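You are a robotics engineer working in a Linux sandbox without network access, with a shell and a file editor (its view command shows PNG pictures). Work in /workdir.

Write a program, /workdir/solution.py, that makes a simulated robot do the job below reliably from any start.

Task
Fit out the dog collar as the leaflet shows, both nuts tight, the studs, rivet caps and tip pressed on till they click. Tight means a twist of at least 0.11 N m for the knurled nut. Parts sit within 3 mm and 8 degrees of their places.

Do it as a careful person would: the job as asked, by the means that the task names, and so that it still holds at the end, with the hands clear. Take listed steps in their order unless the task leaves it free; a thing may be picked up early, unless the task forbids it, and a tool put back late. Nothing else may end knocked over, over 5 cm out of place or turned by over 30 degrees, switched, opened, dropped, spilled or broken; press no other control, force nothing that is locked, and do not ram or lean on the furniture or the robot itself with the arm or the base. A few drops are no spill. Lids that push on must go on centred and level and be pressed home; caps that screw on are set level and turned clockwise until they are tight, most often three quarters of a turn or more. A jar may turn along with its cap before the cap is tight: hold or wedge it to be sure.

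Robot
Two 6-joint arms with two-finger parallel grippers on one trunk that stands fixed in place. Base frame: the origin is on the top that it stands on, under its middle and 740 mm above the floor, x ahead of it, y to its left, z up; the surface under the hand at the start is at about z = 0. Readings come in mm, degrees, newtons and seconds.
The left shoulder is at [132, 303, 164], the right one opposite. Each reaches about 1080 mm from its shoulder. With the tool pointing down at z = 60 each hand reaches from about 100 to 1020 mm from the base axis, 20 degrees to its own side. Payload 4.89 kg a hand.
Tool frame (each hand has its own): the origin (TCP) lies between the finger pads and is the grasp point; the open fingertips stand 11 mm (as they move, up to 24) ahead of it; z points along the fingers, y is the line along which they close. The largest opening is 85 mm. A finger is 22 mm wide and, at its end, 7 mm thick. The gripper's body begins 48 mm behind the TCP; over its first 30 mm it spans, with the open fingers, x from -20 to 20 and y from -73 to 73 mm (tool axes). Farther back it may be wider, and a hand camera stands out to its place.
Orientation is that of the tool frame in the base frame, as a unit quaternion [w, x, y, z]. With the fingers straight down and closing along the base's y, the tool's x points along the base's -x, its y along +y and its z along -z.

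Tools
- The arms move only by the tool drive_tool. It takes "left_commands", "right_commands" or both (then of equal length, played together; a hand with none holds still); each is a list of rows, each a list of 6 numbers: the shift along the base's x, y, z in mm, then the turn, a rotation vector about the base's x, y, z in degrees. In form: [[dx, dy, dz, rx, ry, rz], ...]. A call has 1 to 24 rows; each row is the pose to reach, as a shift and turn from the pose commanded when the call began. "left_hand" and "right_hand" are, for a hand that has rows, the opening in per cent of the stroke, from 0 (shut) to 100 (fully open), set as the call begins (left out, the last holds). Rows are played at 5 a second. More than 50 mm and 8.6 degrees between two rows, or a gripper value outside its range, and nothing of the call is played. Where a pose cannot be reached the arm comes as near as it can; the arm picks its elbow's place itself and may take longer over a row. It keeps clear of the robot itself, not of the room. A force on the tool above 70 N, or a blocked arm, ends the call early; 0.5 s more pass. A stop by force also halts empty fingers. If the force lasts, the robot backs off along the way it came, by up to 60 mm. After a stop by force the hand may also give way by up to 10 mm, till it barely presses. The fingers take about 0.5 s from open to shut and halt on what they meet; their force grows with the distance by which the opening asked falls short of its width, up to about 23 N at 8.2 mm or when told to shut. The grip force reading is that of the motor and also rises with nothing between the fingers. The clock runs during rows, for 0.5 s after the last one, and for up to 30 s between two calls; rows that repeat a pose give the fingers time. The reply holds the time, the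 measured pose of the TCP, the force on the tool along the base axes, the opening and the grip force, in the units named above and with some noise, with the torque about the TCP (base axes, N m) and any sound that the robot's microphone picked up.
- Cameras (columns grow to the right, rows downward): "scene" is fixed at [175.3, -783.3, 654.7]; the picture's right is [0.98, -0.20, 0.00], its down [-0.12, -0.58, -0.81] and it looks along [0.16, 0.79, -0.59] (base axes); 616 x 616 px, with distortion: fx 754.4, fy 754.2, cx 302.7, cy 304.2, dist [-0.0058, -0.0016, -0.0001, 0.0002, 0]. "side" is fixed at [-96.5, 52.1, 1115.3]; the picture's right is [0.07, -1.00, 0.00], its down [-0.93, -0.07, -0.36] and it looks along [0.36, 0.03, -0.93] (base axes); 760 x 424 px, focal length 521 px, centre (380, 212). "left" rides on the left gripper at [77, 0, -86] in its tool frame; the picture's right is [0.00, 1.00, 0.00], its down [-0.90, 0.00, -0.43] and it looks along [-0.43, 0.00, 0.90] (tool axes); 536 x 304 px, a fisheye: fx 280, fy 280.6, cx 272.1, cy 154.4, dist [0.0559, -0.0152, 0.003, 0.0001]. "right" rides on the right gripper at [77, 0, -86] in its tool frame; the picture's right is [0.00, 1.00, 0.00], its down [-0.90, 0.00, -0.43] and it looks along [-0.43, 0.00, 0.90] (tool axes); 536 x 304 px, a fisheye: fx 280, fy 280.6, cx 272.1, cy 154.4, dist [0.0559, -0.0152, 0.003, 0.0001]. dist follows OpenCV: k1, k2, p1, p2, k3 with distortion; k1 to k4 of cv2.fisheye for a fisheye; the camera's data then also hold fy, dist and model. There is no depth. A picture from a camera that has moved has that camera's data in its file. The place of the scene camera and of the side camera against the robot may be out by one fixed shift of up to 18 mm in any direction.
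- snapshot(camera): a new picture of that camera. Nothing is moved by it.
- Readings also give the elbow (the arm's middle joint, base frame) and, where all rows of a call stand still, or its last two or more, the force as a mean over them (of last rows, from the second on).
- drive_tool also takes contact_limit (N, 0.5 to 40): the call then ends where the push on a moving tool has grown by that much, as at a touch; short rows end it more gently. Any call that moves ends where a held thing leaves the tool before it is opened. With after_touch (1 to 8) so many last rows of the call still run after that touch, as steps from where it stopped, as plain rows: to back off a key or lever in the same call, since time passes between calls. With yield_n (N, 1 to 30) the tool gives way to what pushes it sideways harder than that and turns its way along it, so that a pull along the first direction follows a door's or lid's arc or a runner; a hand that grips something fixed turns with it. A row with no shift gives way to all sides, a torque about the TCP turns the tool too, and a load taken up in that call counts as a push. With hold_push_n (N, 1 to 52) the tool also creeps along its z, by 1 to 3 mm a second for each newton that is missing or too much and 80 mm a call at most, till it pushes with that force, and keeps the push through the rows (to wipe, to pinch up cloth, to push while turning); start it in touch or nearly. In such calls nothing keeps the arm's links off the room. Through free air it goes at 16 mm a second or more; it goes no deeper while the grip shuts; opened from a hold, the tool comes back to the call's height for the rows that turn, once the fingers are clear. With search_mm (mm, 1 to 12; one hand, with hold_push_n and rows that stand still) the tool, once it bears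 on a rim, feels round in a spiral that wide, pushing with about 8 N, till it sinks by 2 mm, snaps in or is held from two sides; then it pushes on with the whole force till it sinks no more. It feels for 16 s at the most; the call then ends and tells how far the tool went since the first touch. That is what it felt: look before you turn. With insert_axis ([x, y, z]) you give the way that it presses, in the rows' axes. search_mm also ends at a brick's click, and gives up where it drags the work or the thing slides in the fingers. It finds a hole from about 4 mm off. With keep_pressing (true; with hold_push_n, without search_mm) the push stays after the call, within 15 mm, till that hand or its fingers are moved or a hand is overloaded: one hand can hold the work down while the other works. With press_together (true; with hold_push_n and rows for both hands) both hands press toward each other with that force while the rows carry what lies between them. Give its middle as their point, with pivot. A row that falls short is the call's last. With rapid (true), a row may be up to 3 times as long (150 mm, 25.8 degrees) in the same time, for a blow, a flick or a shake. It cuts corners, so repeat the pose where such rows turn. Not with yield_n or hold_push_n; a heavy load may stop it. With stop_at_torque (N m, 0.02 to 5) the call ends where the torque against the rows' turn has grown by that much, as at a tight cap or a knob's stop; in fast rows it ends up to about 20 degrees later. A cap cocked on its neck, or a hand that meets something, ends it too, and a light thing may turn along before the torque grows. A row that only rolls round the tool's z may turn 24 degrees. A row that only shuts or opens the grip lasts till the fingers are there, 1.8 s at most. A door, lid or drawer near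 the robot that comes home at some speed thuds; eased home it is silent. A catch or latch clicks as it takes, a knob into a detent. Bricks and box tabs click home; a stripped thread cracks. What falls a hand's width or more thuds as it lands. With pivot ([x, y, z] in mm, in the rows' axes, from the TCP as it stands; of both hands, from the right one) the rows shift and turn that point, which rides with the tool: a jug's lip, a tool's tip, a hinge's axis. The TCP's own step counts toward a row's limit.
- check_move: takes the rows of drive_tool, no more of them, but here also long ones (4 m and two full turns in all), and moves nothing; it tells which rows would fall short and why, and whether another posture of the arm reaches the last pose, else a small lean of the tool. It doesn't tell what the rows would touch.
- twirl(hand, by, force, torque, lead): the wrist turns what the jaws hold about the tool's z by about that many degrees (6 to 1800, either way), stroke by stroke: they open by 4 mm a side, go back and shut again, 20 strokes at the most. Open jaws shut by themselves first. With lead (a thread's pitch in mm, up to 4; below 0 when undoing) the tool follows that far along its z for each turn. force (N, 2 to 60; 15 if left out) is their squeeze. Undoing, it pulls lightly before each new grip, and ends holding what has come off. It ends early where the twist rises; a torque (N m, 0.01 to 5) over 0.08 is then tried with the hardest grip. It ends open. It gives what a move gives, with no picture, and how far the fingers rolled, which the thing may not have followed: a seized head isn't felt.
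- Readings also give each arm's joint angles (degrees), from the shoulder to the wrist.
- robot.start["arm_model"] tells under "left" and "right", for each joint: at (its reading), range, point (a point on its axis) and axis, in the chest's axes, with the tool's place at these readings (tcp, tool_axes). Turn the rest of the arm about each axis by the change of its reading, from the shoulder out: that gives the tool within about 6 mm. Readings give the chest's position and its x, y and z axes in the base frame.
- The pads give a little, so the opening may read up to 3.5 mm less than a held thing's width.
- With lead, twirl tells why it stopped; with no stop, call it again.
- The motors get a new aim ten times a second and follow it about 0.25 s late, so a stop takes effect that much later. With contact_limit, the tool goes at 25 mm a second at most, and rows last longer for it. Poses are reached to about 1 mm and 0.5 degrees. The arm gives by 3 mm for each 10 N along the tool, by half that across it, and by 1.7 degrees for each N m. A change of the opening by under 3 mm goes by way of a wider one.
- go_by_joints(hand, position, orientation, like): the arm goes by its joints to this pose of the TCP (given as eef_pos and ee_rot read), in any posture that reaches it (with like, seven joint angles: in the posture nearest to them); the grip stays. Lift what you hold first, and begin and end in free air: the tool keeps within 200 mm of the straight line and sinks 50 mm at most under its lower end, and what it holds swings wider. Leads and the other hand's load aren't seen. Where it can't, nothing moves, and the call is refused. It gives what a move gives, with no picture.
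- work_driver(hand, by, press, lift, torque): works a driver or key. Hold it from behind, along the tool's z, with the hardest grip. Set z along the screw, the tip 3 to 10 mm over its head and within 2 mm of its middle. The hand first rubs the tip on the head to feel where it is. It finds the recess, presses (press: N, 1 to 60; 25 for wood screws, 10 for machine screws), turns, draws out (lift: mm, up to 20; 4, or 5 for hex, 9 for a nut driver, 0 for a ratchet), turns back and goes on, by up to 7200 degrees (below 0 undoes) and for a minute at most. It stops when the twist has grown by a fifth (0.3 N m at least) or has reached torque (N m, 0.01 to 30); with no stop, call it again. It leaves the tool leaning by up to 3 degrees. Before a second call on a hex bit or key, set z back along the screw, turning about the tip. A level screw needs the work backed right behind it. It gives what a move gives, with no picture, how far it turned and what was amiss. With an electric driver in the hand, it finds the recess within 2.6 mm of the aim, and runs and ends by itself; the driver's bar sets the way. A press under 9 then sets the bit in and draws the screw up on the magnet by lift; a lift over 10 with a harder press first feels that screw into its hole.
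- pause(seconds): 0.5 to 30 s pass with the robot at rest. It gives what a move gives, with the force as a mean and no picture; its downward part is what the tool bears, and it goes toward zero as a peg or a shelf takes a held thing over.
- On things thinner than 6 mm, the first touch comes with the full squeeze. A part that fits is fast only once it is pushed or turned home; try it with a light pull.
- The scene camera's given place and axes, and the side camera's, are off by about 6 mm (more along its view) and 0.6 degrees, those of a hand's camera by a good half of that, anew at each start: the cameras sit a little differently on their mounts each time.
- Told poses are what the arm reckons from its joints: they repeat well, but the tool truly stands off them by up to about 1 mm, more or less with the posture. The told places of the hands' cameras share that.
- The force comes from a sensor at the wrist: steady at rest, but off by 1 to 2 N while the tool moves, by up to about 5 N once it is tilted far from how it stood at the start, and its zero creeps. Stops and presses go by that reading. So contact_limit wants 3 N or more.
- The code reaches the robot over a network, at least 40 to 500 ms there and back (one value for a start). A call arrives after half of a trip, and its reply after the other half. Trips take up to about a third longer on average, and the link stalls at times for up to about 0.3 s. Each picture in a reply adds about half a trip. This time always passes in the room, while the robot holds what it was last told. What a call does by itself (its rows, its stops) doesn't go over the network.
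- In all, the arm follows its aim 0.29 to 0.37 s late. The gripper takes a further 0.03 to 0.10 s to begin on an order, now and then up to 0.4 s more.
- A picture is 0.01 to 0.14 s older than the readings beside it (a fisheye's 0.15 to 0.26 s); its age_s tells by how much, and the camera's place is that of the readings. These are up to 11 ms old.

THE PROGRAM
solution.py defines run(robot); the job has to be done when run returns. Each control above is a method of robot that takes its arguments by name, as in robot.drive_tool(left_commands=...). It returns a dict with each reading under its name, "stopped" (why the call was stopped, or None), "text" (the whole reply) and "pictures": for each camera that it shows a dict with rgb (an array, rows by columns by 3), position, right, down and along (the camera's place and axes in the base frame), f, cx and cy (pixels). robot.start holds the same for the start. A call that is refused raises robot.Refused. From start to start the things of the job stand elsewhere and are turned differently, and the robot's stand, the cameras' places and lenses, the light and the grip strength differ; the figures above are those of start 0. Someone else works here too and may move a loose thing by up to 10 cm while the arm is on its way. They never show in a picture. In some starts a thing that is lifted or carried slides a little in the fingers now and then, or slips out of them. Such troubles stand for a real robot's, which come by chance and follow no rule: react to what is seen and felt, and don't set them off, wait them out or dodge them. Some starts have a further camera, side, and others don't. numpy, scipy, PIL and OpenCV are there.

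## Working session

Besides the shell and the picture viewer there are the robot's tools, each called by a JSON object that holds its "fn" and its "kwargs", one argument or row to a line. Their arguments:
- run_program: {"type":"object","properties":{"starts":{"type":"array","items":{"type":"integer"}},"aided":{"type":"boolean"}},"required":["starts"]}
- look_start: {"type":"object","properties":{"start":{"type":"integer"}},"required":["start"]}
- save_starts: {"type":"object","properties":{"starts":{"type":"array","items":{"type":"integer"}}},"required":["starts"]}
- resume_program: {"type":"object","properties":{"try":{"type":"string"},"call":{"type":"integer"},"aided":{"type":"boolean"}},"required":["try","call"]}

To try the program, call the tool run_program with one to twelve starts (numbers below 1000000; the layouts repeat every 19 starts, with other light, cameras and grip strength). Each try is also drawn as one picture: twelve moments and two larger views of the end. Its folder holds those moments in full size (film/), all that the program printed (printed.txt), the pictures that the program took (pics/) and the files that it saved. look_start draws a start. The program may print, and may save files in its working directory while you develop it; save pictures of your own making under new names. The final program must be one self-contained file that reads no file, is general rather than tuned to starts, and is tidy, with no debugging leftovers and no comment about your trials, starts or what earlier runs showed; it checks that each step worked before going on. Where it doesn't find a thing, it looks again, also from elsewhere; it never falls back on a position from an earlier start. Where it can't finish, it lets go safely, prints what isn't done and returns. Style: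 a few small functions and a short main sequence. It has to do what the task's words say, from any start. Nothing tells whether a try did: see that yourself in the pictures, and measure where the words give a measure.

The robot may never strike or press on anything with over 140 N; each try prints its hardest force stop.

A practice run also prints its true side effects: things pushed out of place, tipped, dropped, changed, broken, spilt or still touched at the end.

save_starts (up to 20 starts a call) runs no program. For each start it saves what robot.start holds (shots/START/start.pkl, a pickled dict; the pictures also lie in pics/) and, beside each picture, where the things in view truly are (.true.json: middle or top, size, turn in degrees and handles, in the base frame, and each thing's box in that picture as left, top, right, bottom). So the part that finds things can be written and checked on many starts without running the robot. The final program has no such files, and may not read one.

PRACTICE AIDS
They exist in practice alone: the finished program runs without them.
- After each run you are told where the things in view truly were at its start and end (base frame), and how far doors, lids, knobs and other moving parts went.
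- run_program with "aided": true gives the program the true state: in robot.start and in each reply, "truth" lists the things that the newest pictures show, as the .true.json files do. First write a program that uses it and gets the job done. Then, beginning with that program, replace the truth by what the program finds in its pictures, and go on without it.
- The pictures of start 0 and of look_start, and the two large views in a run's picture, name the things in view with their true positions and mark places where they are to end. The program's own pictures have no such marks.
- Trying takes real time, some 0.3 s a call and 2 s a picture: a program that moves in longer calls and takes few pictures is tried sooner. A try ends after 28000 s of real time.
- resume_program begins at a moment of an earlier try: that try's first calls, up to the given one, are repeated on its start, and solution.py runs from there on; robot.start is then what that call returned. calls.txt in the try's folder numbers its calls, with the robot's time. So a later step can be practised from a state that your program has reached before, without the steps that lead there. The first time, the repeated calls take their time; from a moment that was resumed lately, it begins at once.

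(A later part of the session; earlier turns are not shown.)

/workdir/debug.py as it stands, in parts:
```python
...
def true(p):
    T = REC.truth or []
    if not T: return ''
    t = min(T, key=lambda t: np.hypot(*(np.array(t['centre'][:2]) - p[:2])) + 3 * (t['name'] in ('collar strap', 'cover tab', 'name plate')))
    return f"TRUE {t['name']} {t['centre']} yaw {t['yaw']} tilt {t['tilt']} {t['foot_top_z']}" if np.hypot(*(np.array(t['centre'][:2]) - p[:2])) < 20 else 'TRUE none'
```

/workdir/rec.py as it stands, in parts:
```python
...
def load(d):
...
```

```bash
cd /workdir && for s in 17 18; do echo "--- $s"; awk '/===== strap tip/{f=1} f' runs/016_start$s/log.txt | grep -E "^(HELD|STRAP|LOWERED|MISHAP)" | cut -c1-220; done; echo; echo NUTS; for s in 19 6 17 18; do echo "--- $s"; grep -E "^(STROKE [6-9]|STROKE 1.|OPEN|TWIST)" runs/016_start$s/log.txt | sed -E 's/TRUE knurled nut//; s/tilt.*//' | cut -c1-100; done
```

```text
--- 17
HELD strap tip sight 0.2 [0.78, -0.0, 0.0] fit 0.73 [0.66, -0.17, 0.0] fit2 0.74 [0.68, -0.19, 0.0] [395.66, -298.79, 42.25, -89.97, 0.0] TRUE strap tip [395.0, -303.0, 44.0] yaw -90.0 tilt 1 [38.0, 50.0]
STRAP 0.76 [0.1, -0.17, -0.04, -0.07, 0.0]
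LOWERED [-0.02, -0.28, 4.29, -0.35, 0.08] 0.2 False
HELD strap tip sight 0.22 [0.39, -0.0, 0.0] fit 0.7 [0.71, -0.14, 0.0] fit2 0.7 [0.72, -0.13, 0.0] [395.54, -298.57, 42.84, -89.97, 0.0] TRUE strap tip [395.0, -303.0, 45.0] yaw -90.0 tilt 1 [39.0, 51.0]
STRAP 0.48 [-0.06, 0.63, -0.78, 0.11, 0.0]
LOWERED [0.16, -1.02, 11.13, -0.43, 0.08] -0.2 False
HELD strap tip sight 0.2 [0.78, -0.0, 0.0] fit 0.77 [0.68, -0.21, 0.0] fit2 0.78 [0.68, -0.25, 0.0] [394.93, -298.59, 41.35, -89.97, 0.0] TRUE strap tip [395.0, -303.0, 43.0] yaw -90.0 tilt 1 [37.0, 50.0]
STRAP 0.75 [0.24, 0.47, 0.31, -0.02, 0.0]
LOWERED [-0.31, -0.93, 6.25, -0.43, 0.08] -0.4 False
MISHAP the strap tip does not go on
HELD strap tip sight 0.2 [0.39, -0.0, 0.0] fit 0.76 [0.56, -0.14, 0.0] fit2 0.75 [0.56, -0.12, 0.0] [395.35, -298.84, 42.16, -89.97, 0.0] TRUE strap tip [395.0, -303.0, 44.0] yaw -90.0 tilt 0 [38.0, 50.0]
STRAP 0.75 [0.13, 0.41, 0.13, -0.05, 0.0]
LOWERED [-0.24, -0.77, 6.22, -0.68, -0.16] 0.1 False
HELD strap tip sight 0.21 [0.39, -0.0, 0.0] fit 0.75 [0.55, -0.11, 0.0] fit2 0.77 [0.55, -0.14, 0.0] [395.57, -298.96, 42.87, -89.97, 0.0] TRUE strap tip [395.0, -303.0, 45.0] yaw -90.0 tilt 0 [39.0, 51.0]
STRAP 0.77 [0.21, 0.27, -0.03, -0.03, 0.0]
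LOWERED [-0.2, -0.53, 6.28, -0.68, -0.16] 0.0 False
HELD strap tip sight 0.21 [0.39, -0.0, 0.0] fit 0.76 [0.5, -0.17, 0.0] fit2 0.78 [0.5, -0.12, 0.0] [395.67, -298.76, 42.67, -89.97, 0.0] TRUE strap tip [395.0, -303.0, 44.0] yaw -90.0 tilt 0 [38.0, 51.0]
STRAP 0.77 [0.12, 0.33, -0.15, -0.01, 0.0]
LOWERED [-0.37, -0.84, 6.7, -0.68, 0.0] -0.1 False
MISHAP the strap tip does not go on
HELD strap tip sight 0.2 [0.0, 0.0, 0.0] fit 0.82 [-0.04, -0.18, 0.0] fit2 0.81 [-0.05, -0.16, 0.0] [395.41, -299.06, 42.47, -89.97, 0.0] TRUE strap tip [395.0, -303.0, 44.0] yaw -90.0 tilt 0 [38.0, 50.0]
STRAP 0.74 [0.36, 0.53, 0.23, -0.06, 0.0]
LOWERED [-0.44, -0.82, 6.44, -0.35, -0.0] 0.0 False
HELD strap tip sight 0.2 [0.0, 0.0, 0.0] fit 0.81 [-0.03, -0.17, 0.0] fit2 0.81 [-0.04, -0.13, 0.0] [395.73, -298.69, 42.5, -89.97, 0.0] TRUE strap tip [396.0, -303.0, 44.0] yaw -90.0 tilt 0 [38.0, 50.0]
STRAP 0.76 [-0.18, 0.5, -0.04, -0.08, 0.0]
LOWERED [0.01, -0.5, 6.61, -0.35, -0.0] 0.0 False
HELD strap tip sight 0.2 [0.0, 0.0, 0.0] fit 0.8 [-0.04, -0.15, 0.0] fit2 0.78 [-0.04, -0.14, 0.0] [395.62, -298.99, 42.7, -89.97, 0.0] TRUE strap tip [396.0, -303.0, 44.0] yaw -90.0 tilt 0 [38.0, 50.0]
STRAP 0.77 [-0.14, 0.32, -0.04, -0.05, 0.0]
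LOWERED [0.19, -0.42, 7.11, -0.35, -0.0] -0.3 False
MISHAP the strap tip does not go on
--- 18
HELD strap tip sight 0.13 [-0.37, -0.0, 0.0] fit 0.53 [0.1, 0.32, 0.0] fit2 0.53 [0.09, 0.31, 0.0] [296.51, -150.05, 42.34, -90.02, 0.0] TRUE strap tip [296.0, -154.0, 44.0] yaw -90.0 tilt 0 [38.0, 50.0]
STRAP 0.73 [0.09, -0.01, 0.26, 0.04, 0.0]
LOWERED [-0.68, 0.18, 5.76, -0.96, 0.33] -0.5 False
HELD strap tip sight 0.13 [-0.37, -0.0, 0.0] fit 0.56 [0.14, 0.35, 0.0] fit2 0.56 [0.14, 0.36, 0.0] [296.62, -150.75, 41.43, -90.02, 0.0] TRUE strap tip [296.0, -155.0, 43.0] yaw -90.0 tilt 0 [37.0, 49.0]
STRAP 0.76 [0.15, -0.24, 0.22, 0.02, 0.0]
LOWERED [-0.67, 0.15, 5.9, -0.96, 0.33] -0.5 False
HELD strap tip sight 0.13 [-0.37, -0.0, 0.0] fit 0.54 [0.09, 0.3, 0.0] fit2 0.54 [0.09, 0.3, 0.0] [296.42, -151.16, 42.73, -90.02, 0.0] TRUE strap tip [296.0, -155.0, 45.0] yaw -90.0 tilt 0 [39.0, 51.0]
STRAP 0.7 [0.11, -0.08, 0.28, 0.03, 0.0]
LOWERED [-0.49, -0.16, 5.84, -0.96, 0.33] 0.0 False
MISHAP the strap tip does not go on
HELD strap tip sight 0.14 [-0.37, -0.0, 0.0] fit 0.54 [-0.07, 0.16, 0.0] fit2 0.54 [-0.07, 0.17, 0.0] [296.19, -150.85, 42.25, -90.02, 0.0] TRUE strap tip [296.0, -155.0, 44.0] yaw -90.0 tilt 0 [38.0, 51.0]
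STRAP 0.73 [0.1, 0.08, 0.04, 0.03, 0.0]
LOWERED [-0.46, -0.02, 4.29, -0.96, 0.08] -1.1 False
HELD strap tip sight 0.13 [-0.37, -0.0, 0.0] fit 0.54 [-0.06, 0.13, 0.0] fit2 0.55 [-0.07, 0.12, 0.0] [296.33, -150.87, 42.74, -90.02, 0.0] TRUE strap tip [296.0, -155.0, 44.0] yaw -90.0 tilt 0 [38.0, 51.0]
STRAP 0.67 [-0.45, -0.04, 0.26, 0.0, 0.0]
LOWERED [0.06, -0.29, 4.28, -0.96, 0.08] -1.1 False
HELD strap tip sight 0.13 [-0.75, -0.0, 0.0] fit 0.55 [-0.08, 0.1, 0.0] fit2 0.55 [-0.09, 0.11, 0.0] [296.3, -150.44, 42.85, -90.02, 0.0] TRUE strap tip [296.0, -155.0, 45.0] yaw -90.0 tilt 0 [38.0, 51.0]
STRAP 0.72 [-0.06, -0.07, 0.39, 0.05, 0.0]
LOWERED [-0.32, 0.42, 4.14, -0.96, 0.08] -0.2 False
MISHAP the strap tip does not go on
HELD strap tip sight 0.14 [-0.74, -0.0, 0.0] fit 0.49 [-0.25, 0.22, 0.0] fit2 0.5 [-0.26, 0.25, 0.0] [296.87, -150.85, 42.1, -90.02, 0.0] TRUE strap tip [296.0, -155.0, 44.0] yaw -90.0 tilt 0 [38.0, 50.0]
STRAP 0.69 [-0.26, -0.18, 0.16, -0.02, 0.0]
LOWERED [-0.11, 0.15, 4.73, -0.07, -0.08] -0.3 False
HELD strap tip sight 0.13 [-0.74, -0.0, 0.0] fit 0.5 [-0.23, 0.04, 0.0] fit2 0.5 [-0.26, 0.26, 0.0] [296.38, -150.45, 42.1, -90.02, 0.0] TRUE strap tip [295.0, -155.0, 44.0] yaw -90.0 tilt 0 [38.0, 50.0]
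STRAP 0.72 [0.13, -0.08, 0.05, 0.08, 0.0]
LOWERED [-0.43, 0.36, 4.34, -0.07, -0.08] -1.0 False
HELD strap tip sight 0.1 [-0.74, -0.0, 0.0] fit 0.55 [-0.15, 0.45, 0.0] fit2 0.55 [-0.15, 0.5, 0.0] [296.38, -149.85, 42.46, -90.02, 0.0] TRUE strap tip [296.0, -154.0, 44.0] yaw -90.0 tilt 0 [38.0, 51.0]
STRAP 0.44 [0.28, -0.04, 0.09, -0.03, 0.0]
LOWERED [0.61, 0.09, 4.49, -0.07, -0.08] 0.7 False
MISHAP the strap tip does not go on

NUTS
--- 19
STROKE 1 -0.02 -0.01  [345.0, 255.0, 36.0] yaw 24.0 
STROKE 6 0.0 -0.02  [345.0, 255.0, 34.0] yaw -145.0 
STROKE 7 -0.01 -0.01  [345.0, 255.0, 33.0] yaw -36.0 
STROKE 8 -0.02 -0.12  [345.0, 255.0, 33.0] yaw 160.0 
OPEN 0.0  [345.0, 255.0, 33.0] yaw 160.0 
TWIST 0 0.04 -0.4  [345.0, 255.0, 33.0] yaw 153.0 
TWIST 1 0.06 0.2  [345.0, 255.0, 33.0] yaw 144.0 
TWIST 2 0.09 0.8  [345.0, 255.0, 33.0] yaw 138.0 
TWIST 3 0.03 0.0  [345.0, 255.0, 33.0] yaw 137.0 
TWIST 4 0.06 1.0  [345.0, 255.0, 33.0] yaw 137.0 
TWIST 5 0.06 2.6  [346.0, 255.0, 33.0] yaw 133.0 
TWIST 6 0.04 0.9  [346.0, 255.0, 33.0] yaw 132.0 
TWIST 7 0.02 1.6  [346.0, 255.0, 33.0] yaw 131.0 
TWIST 8 0.04 0.8  [346.0, 255.0, 33.0] yaw 128.0 
TWIST 9 -0.02 0.7  [346.0, 254.0, 33.0] yaw 128.0 
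STROKE 1 -0.01 -0.01  [345.0, 211.0, 36.0] yaw 87.0 
STROKE 6 -0.02 -0.02  [345.0, 211.0, 34.0] yaw -84.0 
STROKE 7 0.0 0.02  [345.0, 211.0, 33.0] yaw 26.0 
STROKE 8 -0.02 -0.11  [345.0, 211.0, 33.0] yaw -141.0 
OPEN -0.02  [345.0, 211.0, 33.0] yaw -141.0 
TWIST 0 0.06 0.3  [345.0, 211.0, 33.0] yaw -147.0 
TWIST 1 0.06 0.4  [345.0, 211.0, 33.0] yaw -156.0 
TWIST 2 0.1 0.4  [345.0, 211.0, 33.0] yaw -161.0 
TWIST 3 0.07 0.1  [345.0, 211.0, 33.0] yaw -161.0 
TWIST 4 0.08 0.8  [345.0, 211.0, 33.0] yaw -162.0 
TWIST 5 0.09 -0.4  [345.0, 211.0, 33.0] yaw -162.0 
TWIST 6 0.06 0.1  [345.0, 211.0, 33.0] yaw -162.0 
TWIST 7 0.11 1.3  [345.0, 211.0, 33.0] yaw -163.0 
TWIST 8 0.0 2.5  [345.0, 211.0, 33.0] yaw -163.0 
TWIST 9 0.1 -0.5  [345.0, 211.0, 33.0] yaw -164.0 
--- 6
STROKE 1 -0.02 0.01  [395.0, -45.0, 36.0] yaw -170.0 
STROKE 6 -0.01 0.01  [395.0, -45.0, 34.0] yaw 18.0 
STROKE 7 -0.01 -0.02  [395.0, -45.0, 33.0] yaw 127.0 
STROKE 8 0.0 -0.05  [395.0, -45.0, 33.0] yaw -17.0 
OPEN -0.02  [395.0, -45.0, 33.0] yaw -17.0 
TWIST 0 0.02 1.2  [395.0, -45.0, 33.0] yaw -28.0 
TWIST 1 0.03 0.0  [395.0, -45.0, 33.0] yaw -37.0 
TWIST 2 0.05 1.5  [395.0, -45.0, 33.0] yaw -46.0 
TWIST 3 0.05 0.7  [395.0, -45.0, 33.0] yaw -46.0 
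TWIST 4 0.02 0.6  [395.0, -45.0, 33.0] yaw -46.0 
TWIST 5 0.06 1.3  [395.0, -45.0, 33.0] yaw -47.0 
TWIST 6 0.0 0.0  [395.0, -45.0, 33.0] yaw -47.0 
TWIST 7 0.04 0.7  [395.0, -45.0, 33.0] yaw -47.0 
TWIST 8 0.02 0.4  [395.0, -45.0, 33.0] yaw -47.0 
TWIST 9 0.01 1.0  [395.0, -45.0, 33.0] yaw -47.0 
STROKE 1 0.0 -0.02  [395.0, -89.0, 37.0] yaw 17.0 
STROKE 6 -0.01 -0.02  [395.0, -89.0, 34.0] yaw -153.0 
STROKE 7 -0.01 -0.03  [395.0, -89.0, 33.0] yaw -42.0 
STROKE 8 -0.03 -0.17  [395.0, -89.0, 33.0] yaw 146.0 
OPEN -0.01  [395.0, -89.0, 33.0] yaw 146.0 
TWIST 0 -0.02 1.1  [395.0, -89.0, 33.0] yaw 146.0 
TWIST 1 0.04 0.0  [395.0, -89.0, 33.0] yaw 144.0 
TWIST 2 0.03 0.8  [395.0, -89.0, 33.0] yaw 141.0 
TWIST 3 -0.02 0.3  [395.0, -89.0, 33.0] yaw 141.0 
TWIST 4 0.04 -0.8  [395.0, -89.0, 33.0] yaw 140.0 
TWIST 5 0.03 0.7  [395.0, -89.0, 33.0] yaw 140.0 
TWIST 6 0.02 0.1  [395.0, -89.0, 33.0] yaw 140.0 
TWIST 7 0.05 0.6  [395.0, -89.0, 33.0] yaw 140.0 
TWIST 8 0.0 0.2  [395.0, -89.0, 33.0] yaw 140.0 
TWIST 9 0.05 0.3  [395.0, -89.0, 33.0] yaw 139.0 
--- 17
STROKE 1 0.01 0.0  [396.0, 155.0, 36.0] yaw 166.0 
STROKE 6 0.0 0.0  [395.0, 155.0, 34.0] yaw -5.0 
STROKE 7 -0.01 -0.01  [395.0, 155.0, 33.0] yaw 105.0 
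STROKE 8 -0.01 -0.02  [395.0, 155.0, 33.0] yaw -47.0 
OPEN 0.0  [395.0, 155.0, 33.0] yaw -45.0 
TWIST 0 0.03 0.3  [396.0, 155.0, 33.0] yaw -57.0 
TWIST 1 0.06 0.9  [396.0, 155.0, 33.0] yaw -68.0 
TWIST 2 0.09 0.7  [396.0, 155.0, 33.0] yaw -76.0 
TWIST 3 0.07 0.8  [396.0, 155.0, 33.0] yaw -78.0 
TWIST 4 0.05 0.4  [396.0, 155.0, 33.0] yaw -78.0 
TWIST 5 0.09 0.0  [396.0, 155.0, 33.0] yaw -79.0 
TWIST 6 0.04 0.8  [396.0, 155.0, 33.0] yaw -79.0 
TWIST 7 0.08 0.2  [396.0, 155.0, 33.0] yaw -80.0 
TWIST 8 0.08 0.4  [396.0, 155.0, 33.0] yaw -80.0 
TWIST 9 0.02 0.2  [396.0, 155.0, 33.0] yaw -80.0 
STROKE 1 -0.02 -0.02  [395.0, 111.0, 36.0] yaw -140.0 
STROKE 6 -0.02 -0.03  [395.0, 111.0, 34.0] yaw 51.0 
STROKE 7 -0.02 -0.01  [395.0, 111.0, 33.0] yaw 161.0 
STROKE 8 0.0 -0.05  [395.0, 111.0, 33.0] yaw 7.0 
OPEN -0.01  [395.0, 111.0, 33.0] yaw 7.0 
TWIST 0 0.02 0.4  [395.0, 110.0, 33.0] yaw -2.0 
TWIST 1 0.03 0.4  [395.0, 110.0, 33.0] yaw -10.0 
TWIST 2 0.07 0.2  [395.0, 110.0, 33.0] yaw -18.0 
TWIST 3 0.1 0.4  [394.0, 110.0, 33.0] yaw -24.0 
TWIST 4 0.05 0.2  [395.0, 110.0, 33.0] yaw -25.0 
TWIST 5 0.1 0.4  [394.0, 111.0, 33.0] yaw -25.0 
TWIST 6 0.06 0.0  [395.0, 111.0, 33.0] yaw -25.0 
TWIST 7 0.03 0.3  [395.0, 111.0, 33.0] yaw -25.0 
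TWIST 8 0.09 0.4  [395.0, 111.0, 33.0] yaw -26.0 
TWIST 9 0.06 0.5  [395.0, 111.0, 33.0] yaw -26.0 
--- 18
STROKE 1 -0.01 -0.02  [296.0, 304.0, 37.0] yaw 21.0 
STROKE 6 0.0 0.0  [296.0, 305.0, 34.0] yaw -140.0 
STROKE 7 -0.02 -0.01  [296.0, 304.0, 33.0] yaw -28.0 
STROKE 8 -0.01 -0.19  [295.0, 305.0, 33.0] yaw 148.0 
OPEN -0.04  [295.0, 305.0, 33.0] yaw 148.0 
TWIST 0 -0.03 0.1  [295.0, 305.0, 33.0] yaw 148.0 
TWIST 1 0.04 -0.3  [295.0, 305.0, 33.0] yaw 146.0 
TWIST 2 0.05 -0.3  [295.0, 305.0, 33.0] yaw 143.0 
TWIST 3 -0.02 -0.4  [295.0, 305.0, 33.0] yaw 143.0 
TWIST 4 0.05 -0.1  [296.0, 305.0, 33.0] yaw 142.0 
TWIST 5 0.02 0.5  [296.0, 305.0, 33.0] yaw 142.0 
TWIST 6 0.05 0.2  [296.0, 305.0, 33.0] yaw 142.0 
TWIST 7 0.05 0.0  [296.0, 305.0, 33.0] yaw 141.0 
TWIST 8 0.0 0.1  [296.0, 305.0, 33.0] yaw 141.0 
TWIST 9 0.04 -0.1  [296.0, 305.0, 33.0] yaw 141.0 
STROKE 1 -0.01 -0.04  [295.0, 261.0, 36.0] yaw 15.0 
STROKE 6 -0.01 -0.02  [295.0, 261.0, 34.0] yaw -155.0 
STROKE 7 -0.02 -0.02  [295.0, 261.0, 33.0] yaw -44.0 
STROKE 8 0.0 -0.17  [295.0, 261.0, 33.0] yaw 145.0 
OPEN 0.0  [295.0, 261.0, 33.0] yaw 145.0 
TWIST 0 0.0 0.4  [295.0, 261.0, 33.0] yaw 144.0 
TWIST 1 0.04 -0.3  [295.0, 261.0, 33.0] yaw 143.0 
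TWIST 2 0.07 -0.2  [295.0, 261.0, 33.0] yaw 137.0 
TWIST 3 0.03 0.2  [295.0, 261.0, 33.0] yaw 137.0 
TWIST 4 0.05 0.0  [295.0, 261.0, 33.0] yaw 137.0 
TWIST 5 0.03 0.1  [295.0, 261.0, 33.0] yaw 136.0 
TWIST 6 -0.05 0.4  [295.0, 261.0, 33.0] yaw 136.0 
TWIST 7 0.06 0.3  [295.0, 261.0, 33.0] yaw 136.0 
TWIST 8 0.02 0.4  [295.0, 261.0, 33.0] yaw 136.0 
TWIST 9 0.05 0.4  [295.0, 261.0, 33.0] yaw 136.0 
```

```bash
cd /workdir && for s in 19 6 17 18; do echo "--- $s"; awk '/^STROKE 7/{n++; if(n==1)f=1} /^TWIST 6/{f=0} f' runs/016_start$s/log.txt | grep -v picture | sed -E 's/TRUE knurled nut//; s/tilt.*//' | cut -c1-150; done
```

```text
--- 19
STROKE 7 -0.01 -0.01  [345.0, 255.0, 33.0] yaw -36.0 
  #149 296.6 1 r [344.6, 255.5, 52.5] -115 F [0.1, 0.4, 0.5] Mz 0.01 w 25.7 0.1 
  #150 299.9 12 r [344.5, 255.5, 53.1] 135 F [-0.1, -0.1, 0.2] Mz -0.01 w 25.7 0.2 
  #151 301.1 2 r [344.5, 255.6, 52.0] 134 F [0.2, 0.6, 0.3] Mz -0.02 w 25.7 0.1 
  #152 302.4 1 r [344.5, 255.8, 52.4] 135 F [-0.4, -0.2, 0.1] Mz -0.02 w 17.7 37.1 
  #153 304.9 12 r [344.7, 255.7, 52.3] -35 F [0.8, 0.3, 0.3] Mz -0.12 w 17.2 36.7 stopped in row 10 (right hand): the torque grew by the amount asked;
STROKE 8 -0.02 -0.12  [345.0, 255.0, 33.0] yaw 160.0 
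  #154 306.6 1 r [344.7, 255.7, 52.3] -34 F [0.4, 0.1, 0.0] Mz -0.02 w 25.7 0.1 
  #155 308.8 7 r [344.6, 255.8, 52.2] 91 F [0.0, 0.3, 0.5] Mz 0.0 w 25.7 0.0 
OPEN 0.0  [345.0, 255.0, 33.0] yaw 160.0 
  #157 310.5 1 r [344.5, 255.8, 52.4] 91 F [0.5, -0.7, 0.2] Mz -0.02 w 17.7 36.4 
  #158 312.0 3 r [344.6, 255.8, 52.3] 79 F [0.6, 0.0, -0.2] Mz 0.15 w 17.2 36.8 
  #159 313.3 pause r [344.6, 255.8, 52.3] 79 F [-0.1, 0.0, -0.4] Mz 0.04 w 17.2 36.9 
TWIST 0 0.04 -0.4  [345.0, 255.0, 33.0] yaw 153.0 
  #161 315.1 3 r [344.7, 255.9, 52.3] 67 F [0.4, 0.7, -0.2] Mz 0.17 w 17.7 36.2 
  #162 316.5 pause r [344.7, 255.9, 52.3] 67 F [0.3, 0.2, 0.2] Mz 0.06 w 17.7 37.3 
TWIST 1 0.06 0.2  [345.0, 255.0, 33.0] yaw 144.0 
  #164 318.3 3 r [344.7, 255.8, 52.3] 55 F [-0.2, 0.6, 0.5] Mz 0.23 w 17.7 36.9 
  #165 319.7 pause r [344.7, 255.8, 52.3] 55 F [-0.1, -0.3, 0.8] Mz 0.09 w 17.7 37.2 
TWIST 2 0.09 0.8  [345.0, 255.0, 33.0] yaw 138.0 
  #167 321.4 3 r [344.7, 255.7, 52.3] 43 F [0.7, 0.7, 0.4] Mz 0.07 w 18.0 36.8 
  #168 322.8 pause r [344.7, 255.7, 52.3] 43 F [0.0, 0.7, 0.0] Mz 0.03 w 18.0 36.9 
TWIST 3 0.03 0.0  [345.0, 255.0, 33.0] yaw 137.0 
  #170 324.9 3 r [344.7, 255.6, 52.3] 31 F [0.5, 0.2, 0.4] Mz 0.08 w 17.2 37.2 
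  #171 326.3 pause r [344.7, 255.6, 52.3] 31 F [0.0, 0.9, 1.0] Mz 0.06 w 17.2 36.5 
TWIST 4 0.06 1.0  [345.0, 255.0, 33.0] yaw 137.0 
  #173 328.1 3 r [344.8, 255.5, 52.3] 19 F [0.4, 1.1, 0.0] Mz 0.11 w 18.0 37.2 
  #174 329.5 pause r [344.8, 255.5, 52.3] 19 F [-0.7, 0.0, 2.6] Mz 0.06 w 18.0 36.4 
TWIST 5 0.06 2.6  [346.0, 255.0, 33.0] yaw 133.0 
  #176 331.3 3 r [344.7, 255.4, 52.3] 7 F [-0.3, 0.0, 2.1] Mz 0.11 w 18.0 36.8 
  #177 332.6 pause r [344.7, 255.4, 52.3] 7 F [0.7, 0.4, 0.9] Mz 0.04 w 18.0 36.1 
--- 6
STROKE 7 -0.01 -0.02  [395.0, -45.0, 33.0] yaw 127.0 
  #143 291.4 1 r [394.8, -44.1, 54.8] -115 F [0.5, 0.1, 0.1] Mz -0.02 w 25.9 0.1 
  #144 294.7 12 r [394.5, -44.0, 54.5] 135 F [1.1, 0.5, 0.9] Mz -0.02 w 25.9 0.1 
  #145 296.0 2 r [394.5, -44.0, 53.5] 135 F [0.5, 0.6, 0.9] Mz -0.01 w 25.9 0.0 
  #146 297.2 1 r [394.4, -44.0, 53.5] 135 F [0.1, 0.4, 1.0] Mz 0.0 w 17.6 24.5 
  #147 299.8 12 r [394.6, -44.4, 53.1] -28 F [0.4, 1.4, -0.2] Mz -0.05 w 17.6 24.7 stopped in row 9 (right hand): the torque grew by the amount asked;
STROKE 8 0.0 -0.05  [395.0, -45.0, 33.0] yaw -17.0 
  #148 301.4 1 r [394.6, -44.4, 53.1] -28 F [-0.1, 0.5, 0.0] Mz -0.01 w 25.6 0.1 
  #149 303.7 7 r [394.6, -44.2, 53.0] 90 F [0.4, 0.9, 0.2] Mz -0.02 w 25.9 0.1 
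OPEN -0.02  [395.0, -45.0, 33.0] yaw -17.0 
  #151 305.4 1 r [394.7, -44.2, 53.0] 90 F [0.7, 1.2, 0.7] Mz -0.01 w 17.6 25.2 
  #152 306.9 3 r [394.7, -44.2, 53.0] 78 F [0.7, 0.6, 1.3] Mz 0.05 w 17.2 25.0 
  #153 308.2 pause r [394.7, -44.2, 53.0] 78 F [0.5, 0.6, 1.2] Mz 0.02 w 17.2 25.0 
TWIST 0 0.02 1.2  [395.0, -45.0, 33.0] yaw -28.0 
  #155 310.1 3 r [394.7, -44.1, 53.0] 66 F [0.0, 1.2, 0.5] Mz 0.06 w 17.6 24.8 
  #156 311.5 pause r [394.7, -44.1, 53.0] 66 F [-0.3, 1.2, 0.0] Mz 0.03 w 17.6 24.2 
TWIST 1 0.03 0.0  [395.0, -45.0, 33.0] yaw -37.0 
  #158 313.4 3 r [394.8, -44.1, 53.0] 54 F [0.5, 0.1, 1.3] Mz 0.17 w 17.6 24.1 
  #159 314.7 pause r [394.8, -44.1, 53.0] 54 F [0.5, 0.2, 1.5] Mz 0.05 w 17.6 24.6 
TWIST 2 0.05 1.5  [395.0, -45.0, 33.0] yaw -46.0 
  #161 316.6 3 r [394.8, -44.1, 53.0] 42 F [0.8, 0.9, 0.3] Mz 0.07 w 18.0 24.8 
  #162 318.0 pause r [394.8, -44.1, 53.0] 42 F [0.8, 0.9, 0.7] Mz 0.05 w 18.0 24.6 
TWIST 3 0.05 0.7  [395.0, -45.0, 33.0] yaw -46.0 
  #164 319.9 3 r [394.7, -44.2, 52.9] 30 F [0.8, 1.0, 0.6] Mz 0.04 w 17.6 24.9 
  #165 321.2 pause r [394.7, -44.2, 52.9] 30 F [0.5, 0.6, 0.6] Mz 0.02 w 17.6 24.7 
TWIST 4 0.02 0.6  [395.0, -45.0, 33.0] yaw -46.0 
  #167 323.1 3 r [394.7, -44.3, 52.9] 18 F [0.3, 0.3, 1.1] Mz 0.14 w 18.0 24.6 
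  #168 324.5 pause r [394.7, -44.3, 52.9] 18 F [-0.2, 0.4, 1.3] Mz 0.06 w 18.0 24.2 
TWIST 5 0.06 1.3  [395.0, -45.0, 33.0] yaw -47.0 
  #170 326.4 3 r [394.8, -44.3, 52.9] 6 F [0.2, 0.5, -0.1] Mz 0.03 w 18.0 25.0 
  #171 327.7 pause r [394.8, -44.3, 52.9] 6 F [0.2, 0.4, 0.0] Mz 0.0 w 18.0 24.6 
--- 17
STROKE 7 -0.01 -0.01  [395.0, 155.0, 33.0] yaw 105.0 
  #157 305.2 1 r [395.7, 155.3, 53.9] -115 F [-0.6, -0.2, 0.1] Mz 0.0 w 25.6 0.0 
  #158 308.5 12 r [395.7, 155.4, 54.3] 135 F [-0.2, 0.0, 0.7] Mz 0.0 w 25.6 0.0 
  #159 309.8 2 r [395.8, 155.4, 54.4] 135 F [-0.2, -0.1, 0.5] Mz 0.0 w 25.6 0.1 
  #160 311.0 1 r [395.8, 155.4, 54.3] 135 F [-0.5, -0.5, 3.2] Mz -0.01 w 18.1 31.8 
  #161 313.5 12 r [395.7, 155.5, 54.0] -32 F [-0.9, 0.4, 0.5] Mz -0.02 w 17.2 31.8 stopped in row 9 (right hand): the torque grew by the amount asked;
STROKE 8 -0.01 -0.02  [395.0, 155.0, 33.0] yaw -47.0 
  #162 315.2 1 r [395.7, 155.5, 54.0] -30 F [-0.3, 0.0, 0.6] Mz -0.01 w 25.6 0.1 
  #163 317.4 7 r [395.8, 155.5, 53.9] 90 F [-0.5, -0.4, 0.6] Mz 0.0 w 25.6 0.1 
OPEN 0.0  [395.0, 155.0, 33.0] yaw -45.0 
  #165 319.0 1 r [395.8, 155.5, 53.9] 90 F [-1.4, -0.4, 0.5] Mz -0.01 w 17.2 31.9 
  #166 320.5 3 r [395.8, 155.5, 53.9] 78 F [-0.7, 0.1, 0.1] Mz 0.1 w 17.2 32.0 
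  #167 321.8 pause r [395.8, 155.5, 53.9] 78 F [-0.5, -0.3, 0.3] Mz 0.03 w 17.2 31.6 
TWIST 0 0.03 0.3  [396.0, 155.0, 33.0] yaw -57.0 
  #169 323.6 3 r [395.8, 155.5, 53.9] 66 F [-0.4, 0.3, 0.6] Mz 0.13 w 17.2 32.1 
  #170 324.9 pause r [395.8, 155.5, 53.9] 66 F [-0.3, 0.1, 0.9] Mz 0.06 w 17.2 31.3 
TWIST 1 0.06 0.9  [396.0, 155.0, 33.0] yaw -68.0 
  #172 326.7 3 r [395.8, 155.6, 53.8] 54 F [-0.4, 0.0, 0.6] Mz 0.21 w 17.6 31.8 
  #173 328.0 pause r [395.8, 155.6, 53.8] 54 F [-0.7, -0.2, 0.7] Mz 0.09 w 17.6 32.0 
TWIST 2 0.09 0.7  [396.0, 155.0, 33.0] yaw -76.0 
  #175 329.9 3 r [395.8, 155.6, 53.8] 42 F [-0.6, -0.4, 0.6] Mz 0.11 w 18.1 31.9 
  #176 331.2 pause r [395.8, 155.6, 53.8] 42 F [-0.6, 0.0, 0.8] Mz 0.07 w 18.1 30.9 
TWIST 3 0.07 0.8  [396.0, 155.0, 33.0] yaw -78.0 
  #178 333.0 3 r [395.9, 155.6, 53.8] 30 F [-0.5, -0.3, 0.3] Mz 0.07 w 17.6 31.8 
  #179 334.3 pause r [395.9, 155.6, 53.8] 30 F [-0.2, 0.3, 0.4] Mz 0.05 w 17.6 31.8 
TWIST 4 0.05 0.4  [396.0, 155.0, 33.0] yaw -78.0 
  #181 336.1 3 r [395.9, 155.6, 53.8] 18 F [-0.5, -0.4, 0.6] Mz 0.21 w 17.6 31.9 
  #182 337.4 pause r [395.9, 155.6, 53.8] 18 F [-0.4, 0.1, 0.0] Mz 0.09 w 17.6 31.6 
TWIST 5 0.09 0.0  [396.0, 155.0, 33.0] yaw -79.0 
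  #184 339.3 3 r [396.0, 155.6, 53.8] 6 F [-0.2, -0.3, 1.1] Mz 0.09 w 18.1 32.2 
  #185 340.6 pause r [396.0, 155.6, 53.8] 6 F [-0.3, 0.3, 0.8] Mz 0.04 w 18.1 31.8 
--- 18
STROKE 7 -0.02 -0.01  [296.0, 304.0, 33.0] yaw -28.0 
  #499 587.6 1 r [296.0, 304.3, 54.3] -114 F [0.1, 0.3, -0.1] Mz 0.01 w 25.9 0.0 
  #500 590.8 12 r [296.5, 303.9, 54.4] 135 F [0.1, 0.4, -0.2] Mz -0.02 w 25.9 0.1 
  #501 591.9 2 r [295.5, 304.8, 54.2] 135 F [0.0, 0.0, -0.1] Mz -0.01 w 25.9 0.1 
  #502 593.0 1 r [295.0, 304.9, 54.4] 135 F [-1.4, -0.6, 0.0] Mz -0.01 w 17.8 26.9 
  #503 595.5 12 r [295.4, 304.7, 53.9] -45 F [0.3, 0.2, 0.0] Mz -0.19 w 17.8 26.2 stopped in row 10 (right hand): the torque grew by the amount asked;
STROKE 8 -0.01 -0.19  [295.0, 305.0, 33.0] yaw 148.0 
  #504 597.1 1 r [295.4, 304.7, 53.9] -44 F [0.0, -0.1, -0.2] Mz -0.02 w 25.5 0.1 
  #505 599.2 7 r [295.4, 304.7, 54.0] 90 F [0.2, 0.3, -0.3] Mz -0.04 w 25.5 0.0 
OPEN -0.04  [295.0, 305.0, 33.0] yaw 148.0 
  #507 600.6 1 r [295.3, 304.7, 54.1] 90 F [-0.4, 0.3, -0.2] Mz -0.02 w 18.1 27.0 
  #508 601.9 3 r [295.3, 304.7, 54.0] 79 F [-0.1, -0.1, -0.1] Mz 0.01 w 17.8 26.9 
  #509 603.1 pause r [295.3, 304.7, 54.0] 79 F [-0.1, 0.2, 0.1] Mz -0.03 w 17.8 26.4 
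TWIST 0 -0.03 0.1  [295.0, 305.0, 33.0] yaw 148.0 
  #511 604.7 3 r [295.2, 304.7, 54.0] 67 F [0.0, 0.1, -0.4] Mz 0.12 w 17.8 26.8 
  #512 605.9 pause r [295.2, 304.7, 54.0] 67 F [0.1, 0.5, -0.3] Mz 0.04 w 17.8 26.5 
TWIST 1 0.04 -0.3  [295.0, 305.0, 33.0] yaw 146.0 
  #514 607.5 3 r [295.2, 304.7, 54.0] 55 F [0.2, 0.1, -0.2] Mz 0.1 w 18.1 27.0 
  #515 608.7 pause r [295.2, 304.7, 54.0] 55 F [-0.3, 0.4, -0.3] Mz 0.05 w 18.1 26.7 
TWIST 2 0.05 -0.3  [295.0, 305.0, 33.0] yaw 143.0 
  #517 610.3 3 r [295.1, 304.8, 54.0] 42 F [0.4, 0.1, -0.2] Mz -0.01 w 17.8 26.9 
  #518 611.5 pause r [295.1, 304.8, 54.0] 42 F [-0.1, 0.2, -0.4] Mz -0.02 w 17.8 26.6 
TWIST 3 -0.02 -0.4  [295.0, 305.0, 33.0] yaw 143.0 
  #520 613.1 3 r [295.0, 304.8, 54.0] 31 F [0.3, -0.2, 0.0] Mz 0.12 w 17.8 26.6 
  #521 614.4 pause r [295.0, 304.8, 54.0] 31 F [-0.2, -0.2, -0.1] Mz 0.05 w 17.8 26.5 
TWIST 4 0.05 -0.1  [296.0, 305.0, 33.0] yaw 142.0 
  #523 615.9 3 r [294.9, 304.9, 53.9] 18 F [-0.3, 0.2, 0.3] Mz 0.05 w 18.1 27.1 
  #524 617.2 pause r [294.9, 304.9, 53.9] 18 F [0.0, 0.3, 0.5] Mz 0.02 w 18.1 26.9 
TWIST 5 0.02 0.5  [296.0, 305.0, 33.0] yaw 142.0 
  #526 618.7 3 r [295.6, 305.1, 53.9] 7 F [0.4, 0.2, 0.1] Mz 0.09 w 17.0 26.6 
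  #527 620.0 pause r [295.6, 305.1, 53.9] 6 F [0.2, 0.3, 0.2] Mz 0.05 w 17.0 26.2 
```

```bash
cd /workdir && python3 -c "
import json,glob
f=glob.glob('shots/0/**/*scene*.true.json',recursive=True)[0]
d=json.load(open(f)); print(d.keys() if isinstance(d,dict) else '')
for k,v in d.items():
    if isinstance(v,list):
        for t in v: print({a:b for a,b in t.items() if 'box' not in a})
    else: print(k,v)
" | cut -c1-240; cat runs/016_start19/printed.txt
```

```text
dict_keys(['time_s', 'things'])
time_s 0.0
{'name': 'buckle', 'centre': [201.0, 323.0, 16.0], 'size': [39.0, 44.0, 5.0], 'yaw': -85.0, 'tilt': 0, 'foot_top_z': [13.0, 18.0]}
{'name': 'lead ring', 'centre': [206.0, 259.0, 16.0], 'size': [35.0, 44.0, 5.0], 'yaw': -85.0, 'tilt': 0, 'foot_top_z': [13.0, 18.0]}
{'name': 'cover tab', 'centre': [241.0, 184.0, 16.0], 'size': [96.0, 31.0, 5.0], 'yaw': -85.0, 'tilt': 0, 'foot_top_z': [13.0, 18.0]}
{'name': 'name plate', 'centre': [186.0, 179.0, 15.0], 'size': [84.0, 24.0, 3.0], 'yaw': -85.0, 'tilt': 0, 'foot_top_z': [13.0, 16.0]}
{'name': 'knurled nut', 'centre': [276.0, 66.0, 5.0], 'size': [18.0, 18.0, 10.0], 'yaw': 92.0, 'tilt': 0, 'foot_top_z': [0.0, 11.0]}
{'name': 'rivet cap', 'centre': [260.0, 30.0, 5.0], 'size': [12.0, 12.0, 10.0], 'yaw': 140.0, 'tilt': 0, 'foot_top_z': [0.0, 10.0]}
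{'name': 'knurled nut', 'centre': [432.0, 84.0, 5.0], 'size': [18.0, 18.0, 10.0], 'yaw': 30.0, 'tilt': 0, 'foot_top_z': [0.0, 11.0]}
{'name': 'rivet cap', 'centre': [53.0, 77.0, 5.0], 'size': [12.0, 12.0, 10.0], 'yaw': -59.0, 'tilt': 0, 'foot_top_z': [0.0, 10.0]}
{'name': 'stone stud', 'centre': [200.0, -2.0, 7.0], 'size': [15.0, 15.0, 13.0], 'yaw': 117.0, 'tilt': 0, 'foot_top_z': [0.0, 13.0]}
{'name': 'cone stud', 'centre': [407.0, 168.0, 9.0], 'size': [14.0, 14.0, 18.0], 'yaw': -3.0, 'tilt': 0, 'foot_top_z': [0.0, 18.0]}
{'name': 'stone stud', 'centre': [221.0, -41.0, 7.0], 'size': [15.0, 15.0, 13.0], 'yaw': 162.0, 'tilt': 0, 'foot_top_z': [0.0, 13.0]}
{'name': 'stone stud', 'centre': [461.0, 14.0, 7.0], 'size': [15.0, 15.0, 13.0], 'yaw': 129.0, 'tilt': 0, 'foot_top_z': [0.0, 13.0]}
{'name': 'cone stud', 'centre': [418.0, 0.0, 9.0], 'size': [14.0, 14.0, 18.0], 'yaw': 152.0, 'tilt': 0, 'foot_top_z': [0.0, 18.0]}
{'name': 'stone stud', 'centre': [161.0, -303.0, 7.0], 'size': [15.0, 15.0, 13.0], 'yaw': -46.0, 'tilt': 0, 'foot_top_z': [0.0, 13.0]}
{'name': 'strap tip', 'centre': [248.0, -104.0, 5.0], 'size': [35.0, 38.0, 12.0], 'yaw': -149.0, 'tilt': 11, 'foot_top_z': [-4.0, 14.0]}
{'name': 'collar strap', 'centre': [345.0, 48.0, 22.0], 'size': [532.0, 44.0, 21.0], 'yaw': -90.0, 'tilt': 0, 'foot_top_z': [12.0, 33.0]}
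strap tip the strap tip does not go on
strap tip the strap tip does not go on
strap tip the strap tip does not go on
real 1361 from 19:05:46
```

```bash
cd /workdir && for s in 19 6 17 18; do echo "--- $s"; awk '/===== strap tip/{exit} 1' runs/016_start$s/log.txt | grep -E "^(=====|LOWERED|PRESSED|MISHAP|PICK)" | awk '/=====/{printf "\n%s ",$0; next}{printf "| %s ",$0}' | cut -c1-230; echo; done
```

```text
--- 19

===== buckle -239 | LOWERED [-0.49, 0.15, 2.59, -0.19, 0.24] 0.9 False 
===== lead ring -129 | LOWERED [0.53, 0.38, 2.91, -0.03, 0.0] 0.1 False | LOWERED [0.11, 0.08, 2.71, -0.03, 0.0] 0.1 False 
===== cover tab -183 | LOWERED [0.31, 0.44, 1.75, -0.19, 0.24] 0.5 False 
===== knurled nut -205 | LOWERED [-0.64, 0.26, -0.31, -0.18, -0.09] 1.0 False 
===== knurled nut -161 | LOWERED [-0.57, -0.13, 0.39, -0.65, -0.26] -0.4 False 
===== name plate 30 | LOWERED [0.32, 0.55, 1.02, -0.11, 0.0] 0.9 False 
===== rivet cap -2 | LOWERED [0.43, 0.06, 1.05, -0.32, -0.16] 1.0 False | PRESSED [0.23, 0.16, 0.15, -0.32, -0.08] 1.1 True 
===== rivet cap 62 | LOWERED [-0.11, 0.06, 0.34, -0.65, -0.16] 0.7 False | PRESSED [-0.01, -0.04, -0.96, -0.65, -0.16] 1.2 True 
===== teal stud -95 | LOWERED [-0.13, -0.02, 0.42, -0.5, -0.09] -1.6 True | PRESSED [0.07, -0.02, 0.42, -0.5, -0.09] 1.0 True 
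===== cone stud -63 | LOWERED [-0.15, -0.05, 0.14, -0.65, 0.08] 1.1 True | PRESSED [-0.15, -0.05, 0.14, -0.73, 0.08] 1.3 True 
===== red stud -31 | LOWERED [-0.01, 0.13, -0.07, -0.65, 0.16] 2.6 False | PRESSED [-0.01, -0.17, -1.27, -0.65, 0.24] 1.0 True 
===== red stud 91 | LOWERED [-0.04, -0.1, -0.29, -0.81, 0.32] -1.2 True | PRESSED [0.06, 0.0, -0.39, -0.81, 0.32] 0.9 True 
===== cone stud 123 | LOWERED [0.13, 0.48, -0.63, -0.97, 0.65] 2.3 False | PRESSED [0.03, 0.48, -1.73, -0.97, 0.57] 1.2 True 
===== teal stud 155 | LOWERED [-0.08, 0.38, -0.57, -0.16, 0.24] 3.2 False | PRESSED [-0.18, 0.08, -1.47, 0.0, 0.16] 0.6 True 

--- 6

===== buckle -239 | LOWERED [-0.06, 0.05, 1.55, 0.25, 0.0] 0.2 False 
===== lead ring -129 | LOWERED [0.16, -0.33, 2.36, -0.08, -0.08] 1.8 False 
===== cover tab -183 | LOWERED [0.05, -0.01, 1.39, 0.0, 0.16] 1.7 False 
===== knurled nut -205 | LOWERED [-0.69, 0.84, 0.26, -0.03, -0.11] 1.2 False 
===== knurled nut -161 | LOWERED [-0.17, 0.19, 0.34, -0.03, 0.13] 0.8 False 
===== name plate 30 | LOWERED [0.61, -0.08, 0.78, 0.09, -0.0] 1.0 False 
===== rivet cap -2 | LOWERED [0.0, -0.06, 1.66, -0.02, 0.05] 1.5 False | PRESSED [-0.3, 0.54, -0.04, -0.07, 0.15] 1.3 True 
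===== rivet cap 62 | LOWERED [0.0, -0.09, 1.45, 0.17, -0.13] 1.3 False | PRESSED [0.2, -0.09, 0.25, 0.08, -0.06] -0.9 True 
===== teal stud -95 | LOWERED [-0.27, 0.39, -0.78, -0.31, 0.19] -0.6 True | PRESSED [-0.27, 0.39, -0.88, -0.31, 0.19] 1.6 True 
===== cone stud -63 | LOWERED [0.05, 0.43, 0.06, -0.16, 0.08] -0.5 True | PRESSED [0.05, 0.43, -0.14, -0.08, 0.16] 1.3 True 
===== red stud -31 | LOWERED [-0.26, 0.33, -1.07, -0.37, 0.2] -1.6 True | PRESSED [-0.26, 0.33, -1.47, -0.37, 0.2] 1.5 True 
===== red stud 91 | LOWERED [-0.0, 0.07, 0.66, -0.16, 0.41] 1.3 True | PRESSED [0.1, 0.07, 0.66, -0.16, 0.49] 1.0 True 
===== cone stud 123 | LOWERED [0.09, 0.2, 0.49, -0.45, 0.61] -0.5 True | PRESSED [0.09, 0.2, 0.19, -0.45, 0.61] 1.4 True 
===== teal stud 155 | LOWERED [-0.41, 0.19, 0.12, -0.35, 0.36] 1.6 True | PRESSED [-0.31, 0.19, 0.02, -0.35, 0.36] 1.6 True 

--- 17

===== buckle -239 | LOWERED [0.18, -0.39, 0.89, -0.19, -0.08] 1.2 False 
===== lead ring -129 | LOWERED [-0.1, 0.38, 1.64, -0.19, 0.0] 1.1 False 
===== cover tab -183 | LOWERED [0.16, 0.1, 0.23, -0.03, -0.24] 1.0 False 
===== knurled nut -205 | MISHAP stopped in row 1 (right hand): the held thing left the tool; the commanded pose is now the measured one 
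===== knurled nut -205 | LOWERED [-0.41, 0.22, 0.58, -0.03, -0.11] 0.6 False 
===== knurled nut -161 | PICK FAILED no knurled nut is there | LOWERED [-0.26, 0.01, 2.37, -0.13, -0.09] 1.0 False 
===== name plate 30 | LOWERED [-0.27, 0.07, 0.05, 0.37, -0.24] 0.9 False 
===== rivet cap -2 | LOWERED [0.35, 0.48, 1.46, 0.08, -0.24] 1.3 False | PRESSED [0.15, 0.58, 0.56, 0.08, -0.24] -1.2 True 
===== rivet cap 62 | MISHAP stopped in row 14 (right hand): the held thing left the tool; the commanded pose is now the measured one 
===== rivet cap 62 | LOWERED [0.28, 0.23, -0.02, -0.0, 0.24] 1.3 False | PRESSED [-0.12, 0.23, -1.02, -0.0, 0.24] -1.3 True 
===== teal stud -95 | LOWERED [0.34, -0.01, -0.67, -0.16, 0.08] 2.8 False | PRESSED [0.24, 0.19, -1.37, -0.16, 0.16] 1.0 True 
===== cone stud -63 | LOWERED [-0.02, 0.34, -0.24, -0.16, 0.08] 3.0 False | PRESSED [-0.02, 0.44, -1.24, -0.16, 0.08] 1.3 True 
===== red stud -31 | LOWERED [-0.14, 0.24, -0.28, -0.4, -0.08] 3.5 False | PRESSED [-0.44, -0.16, -1.28, -0.4, -0.08] 1.1 True 
===== red stud 91 | LOWERED [0.45, 0.26, -0.21, -0.49, 0.08] 3.3 False | PRESSED [0.25, -0.34, -1.11, -0.49, -0.0] 1.0 True 
===== cone stud 123 | LOWERED [0.29, 0.54, -0.3, -0.49, 0.08] 1.8 False | PRESSED [0.09, 0.44, -1.5, -0.49, 0.08] 9.7 True 
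===== teal stud 155 | LOWERED [0.25, -0.2, -0.83, -0.49, 0.08] 2.8 False | PRESSED [0.05, -0.1, -1.73, -0.49, 0.08] 9.2 True 

--- 18

===== buckle -239 | PICK FAILED the buckle was missed | PICK FAILED the buckle was missed | PICK FAILED no buckle is there | PICK FAILED the fingers met something | MISHAP no buckle could be taken up 
===== buckle -239 | PICK FAILED the buckle was missed | PICK FAILED no buckle is there | PICK FAILED the buckle was missed | PICK FAILED no buckle is there | MISHAP no buckle could be taken up 
===== buckle -239 | PICK FAILED the buckle was missed | PICK FAILED no buckle is there | PICK FAILED the fingers met something | PICK FAILED the buckle was missed | MISHAP no buckle could be taken up 
===== lead ring -129 | LOWERED [-0.31, 0.37, -0.16, 0.18, 0.16] 0.6 False 
===== cover tab -183 | LOWERED [-0.09, 0.03, 1.06, 0.18, 0.32] 0.6 False 
===== knurled nut -205 | LOWERED [-0.37, 0.08, 1.29, 0.08, 0.47] 0.4 False 
===== knurled nut -161 | LOWERED [-0.43, 0.22, 1.39, 0.33, -0.15] 0.0 False 
===== name plate 30 | LOWERED [0.06, 0.15, 0.74, 0.18, 0.16] 0.0 False 
===== rivet cap -2 | LOWERED [-0.33, 0.18, 1.72, 0.16, 0.0] 0.6 False | PRESSED [-0.63, 0.38, 0.32, 0.16, 0.0] 0.7 True 
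===== rivet cap 62 | LOWERED [0.02, 0.61, 0.98, -0.16, -0.08] 0.7 False | PRESSED [-0.18, 0.21, -0.12, -0.16, -0.0] -1.4 True 
===== teal stud -95 | LOWERED [-0.12, -0.13, 0.27, -0.08, -0.16] -0.9 True | PRESSED [-0.22, -0.13, 0.17, -0.08, -0.16] 0.3 True 
===== cone stud -63 | LOWERED [-0.32, 0.13, -0.82, -0.32, -0.21] 3.2 True | PRESSED [-0.42, 0.13, -0.92, -0.32, -0.05] 10.6 True 
===== red stud -31 | LOWERED [-0.54, 0.35, 0.09, -0.32, 0.0] 1.2 True | PRESSED [-0.54, 0.35, 0.09, -0.32, 0.0] 0.9 True 
===== red stud 91 | LOWERED [-0.49, -0.21, -0.69, -0.51, 0.03] -0.8 True | PRESSED [-0.49, -0.21, -0.69, -0.51, 0.03] 0.9 True 
===== cone stud 123 | LOWERED [-1.01, 0.56, -0.31, -0.65, 0.16] -0.9 True | PRESSED [-1.01, 0.66, -0.31, -0.65, 0.16] 0.2 True 
===== teal stud 155 | LOWERED [-0.49, -0.44, -0.56, -0.85, 0.12] -0.3 True | PRESSED [-0.49, -0.44, -0.66, -0.85, 0.12] 0.4 True 
```

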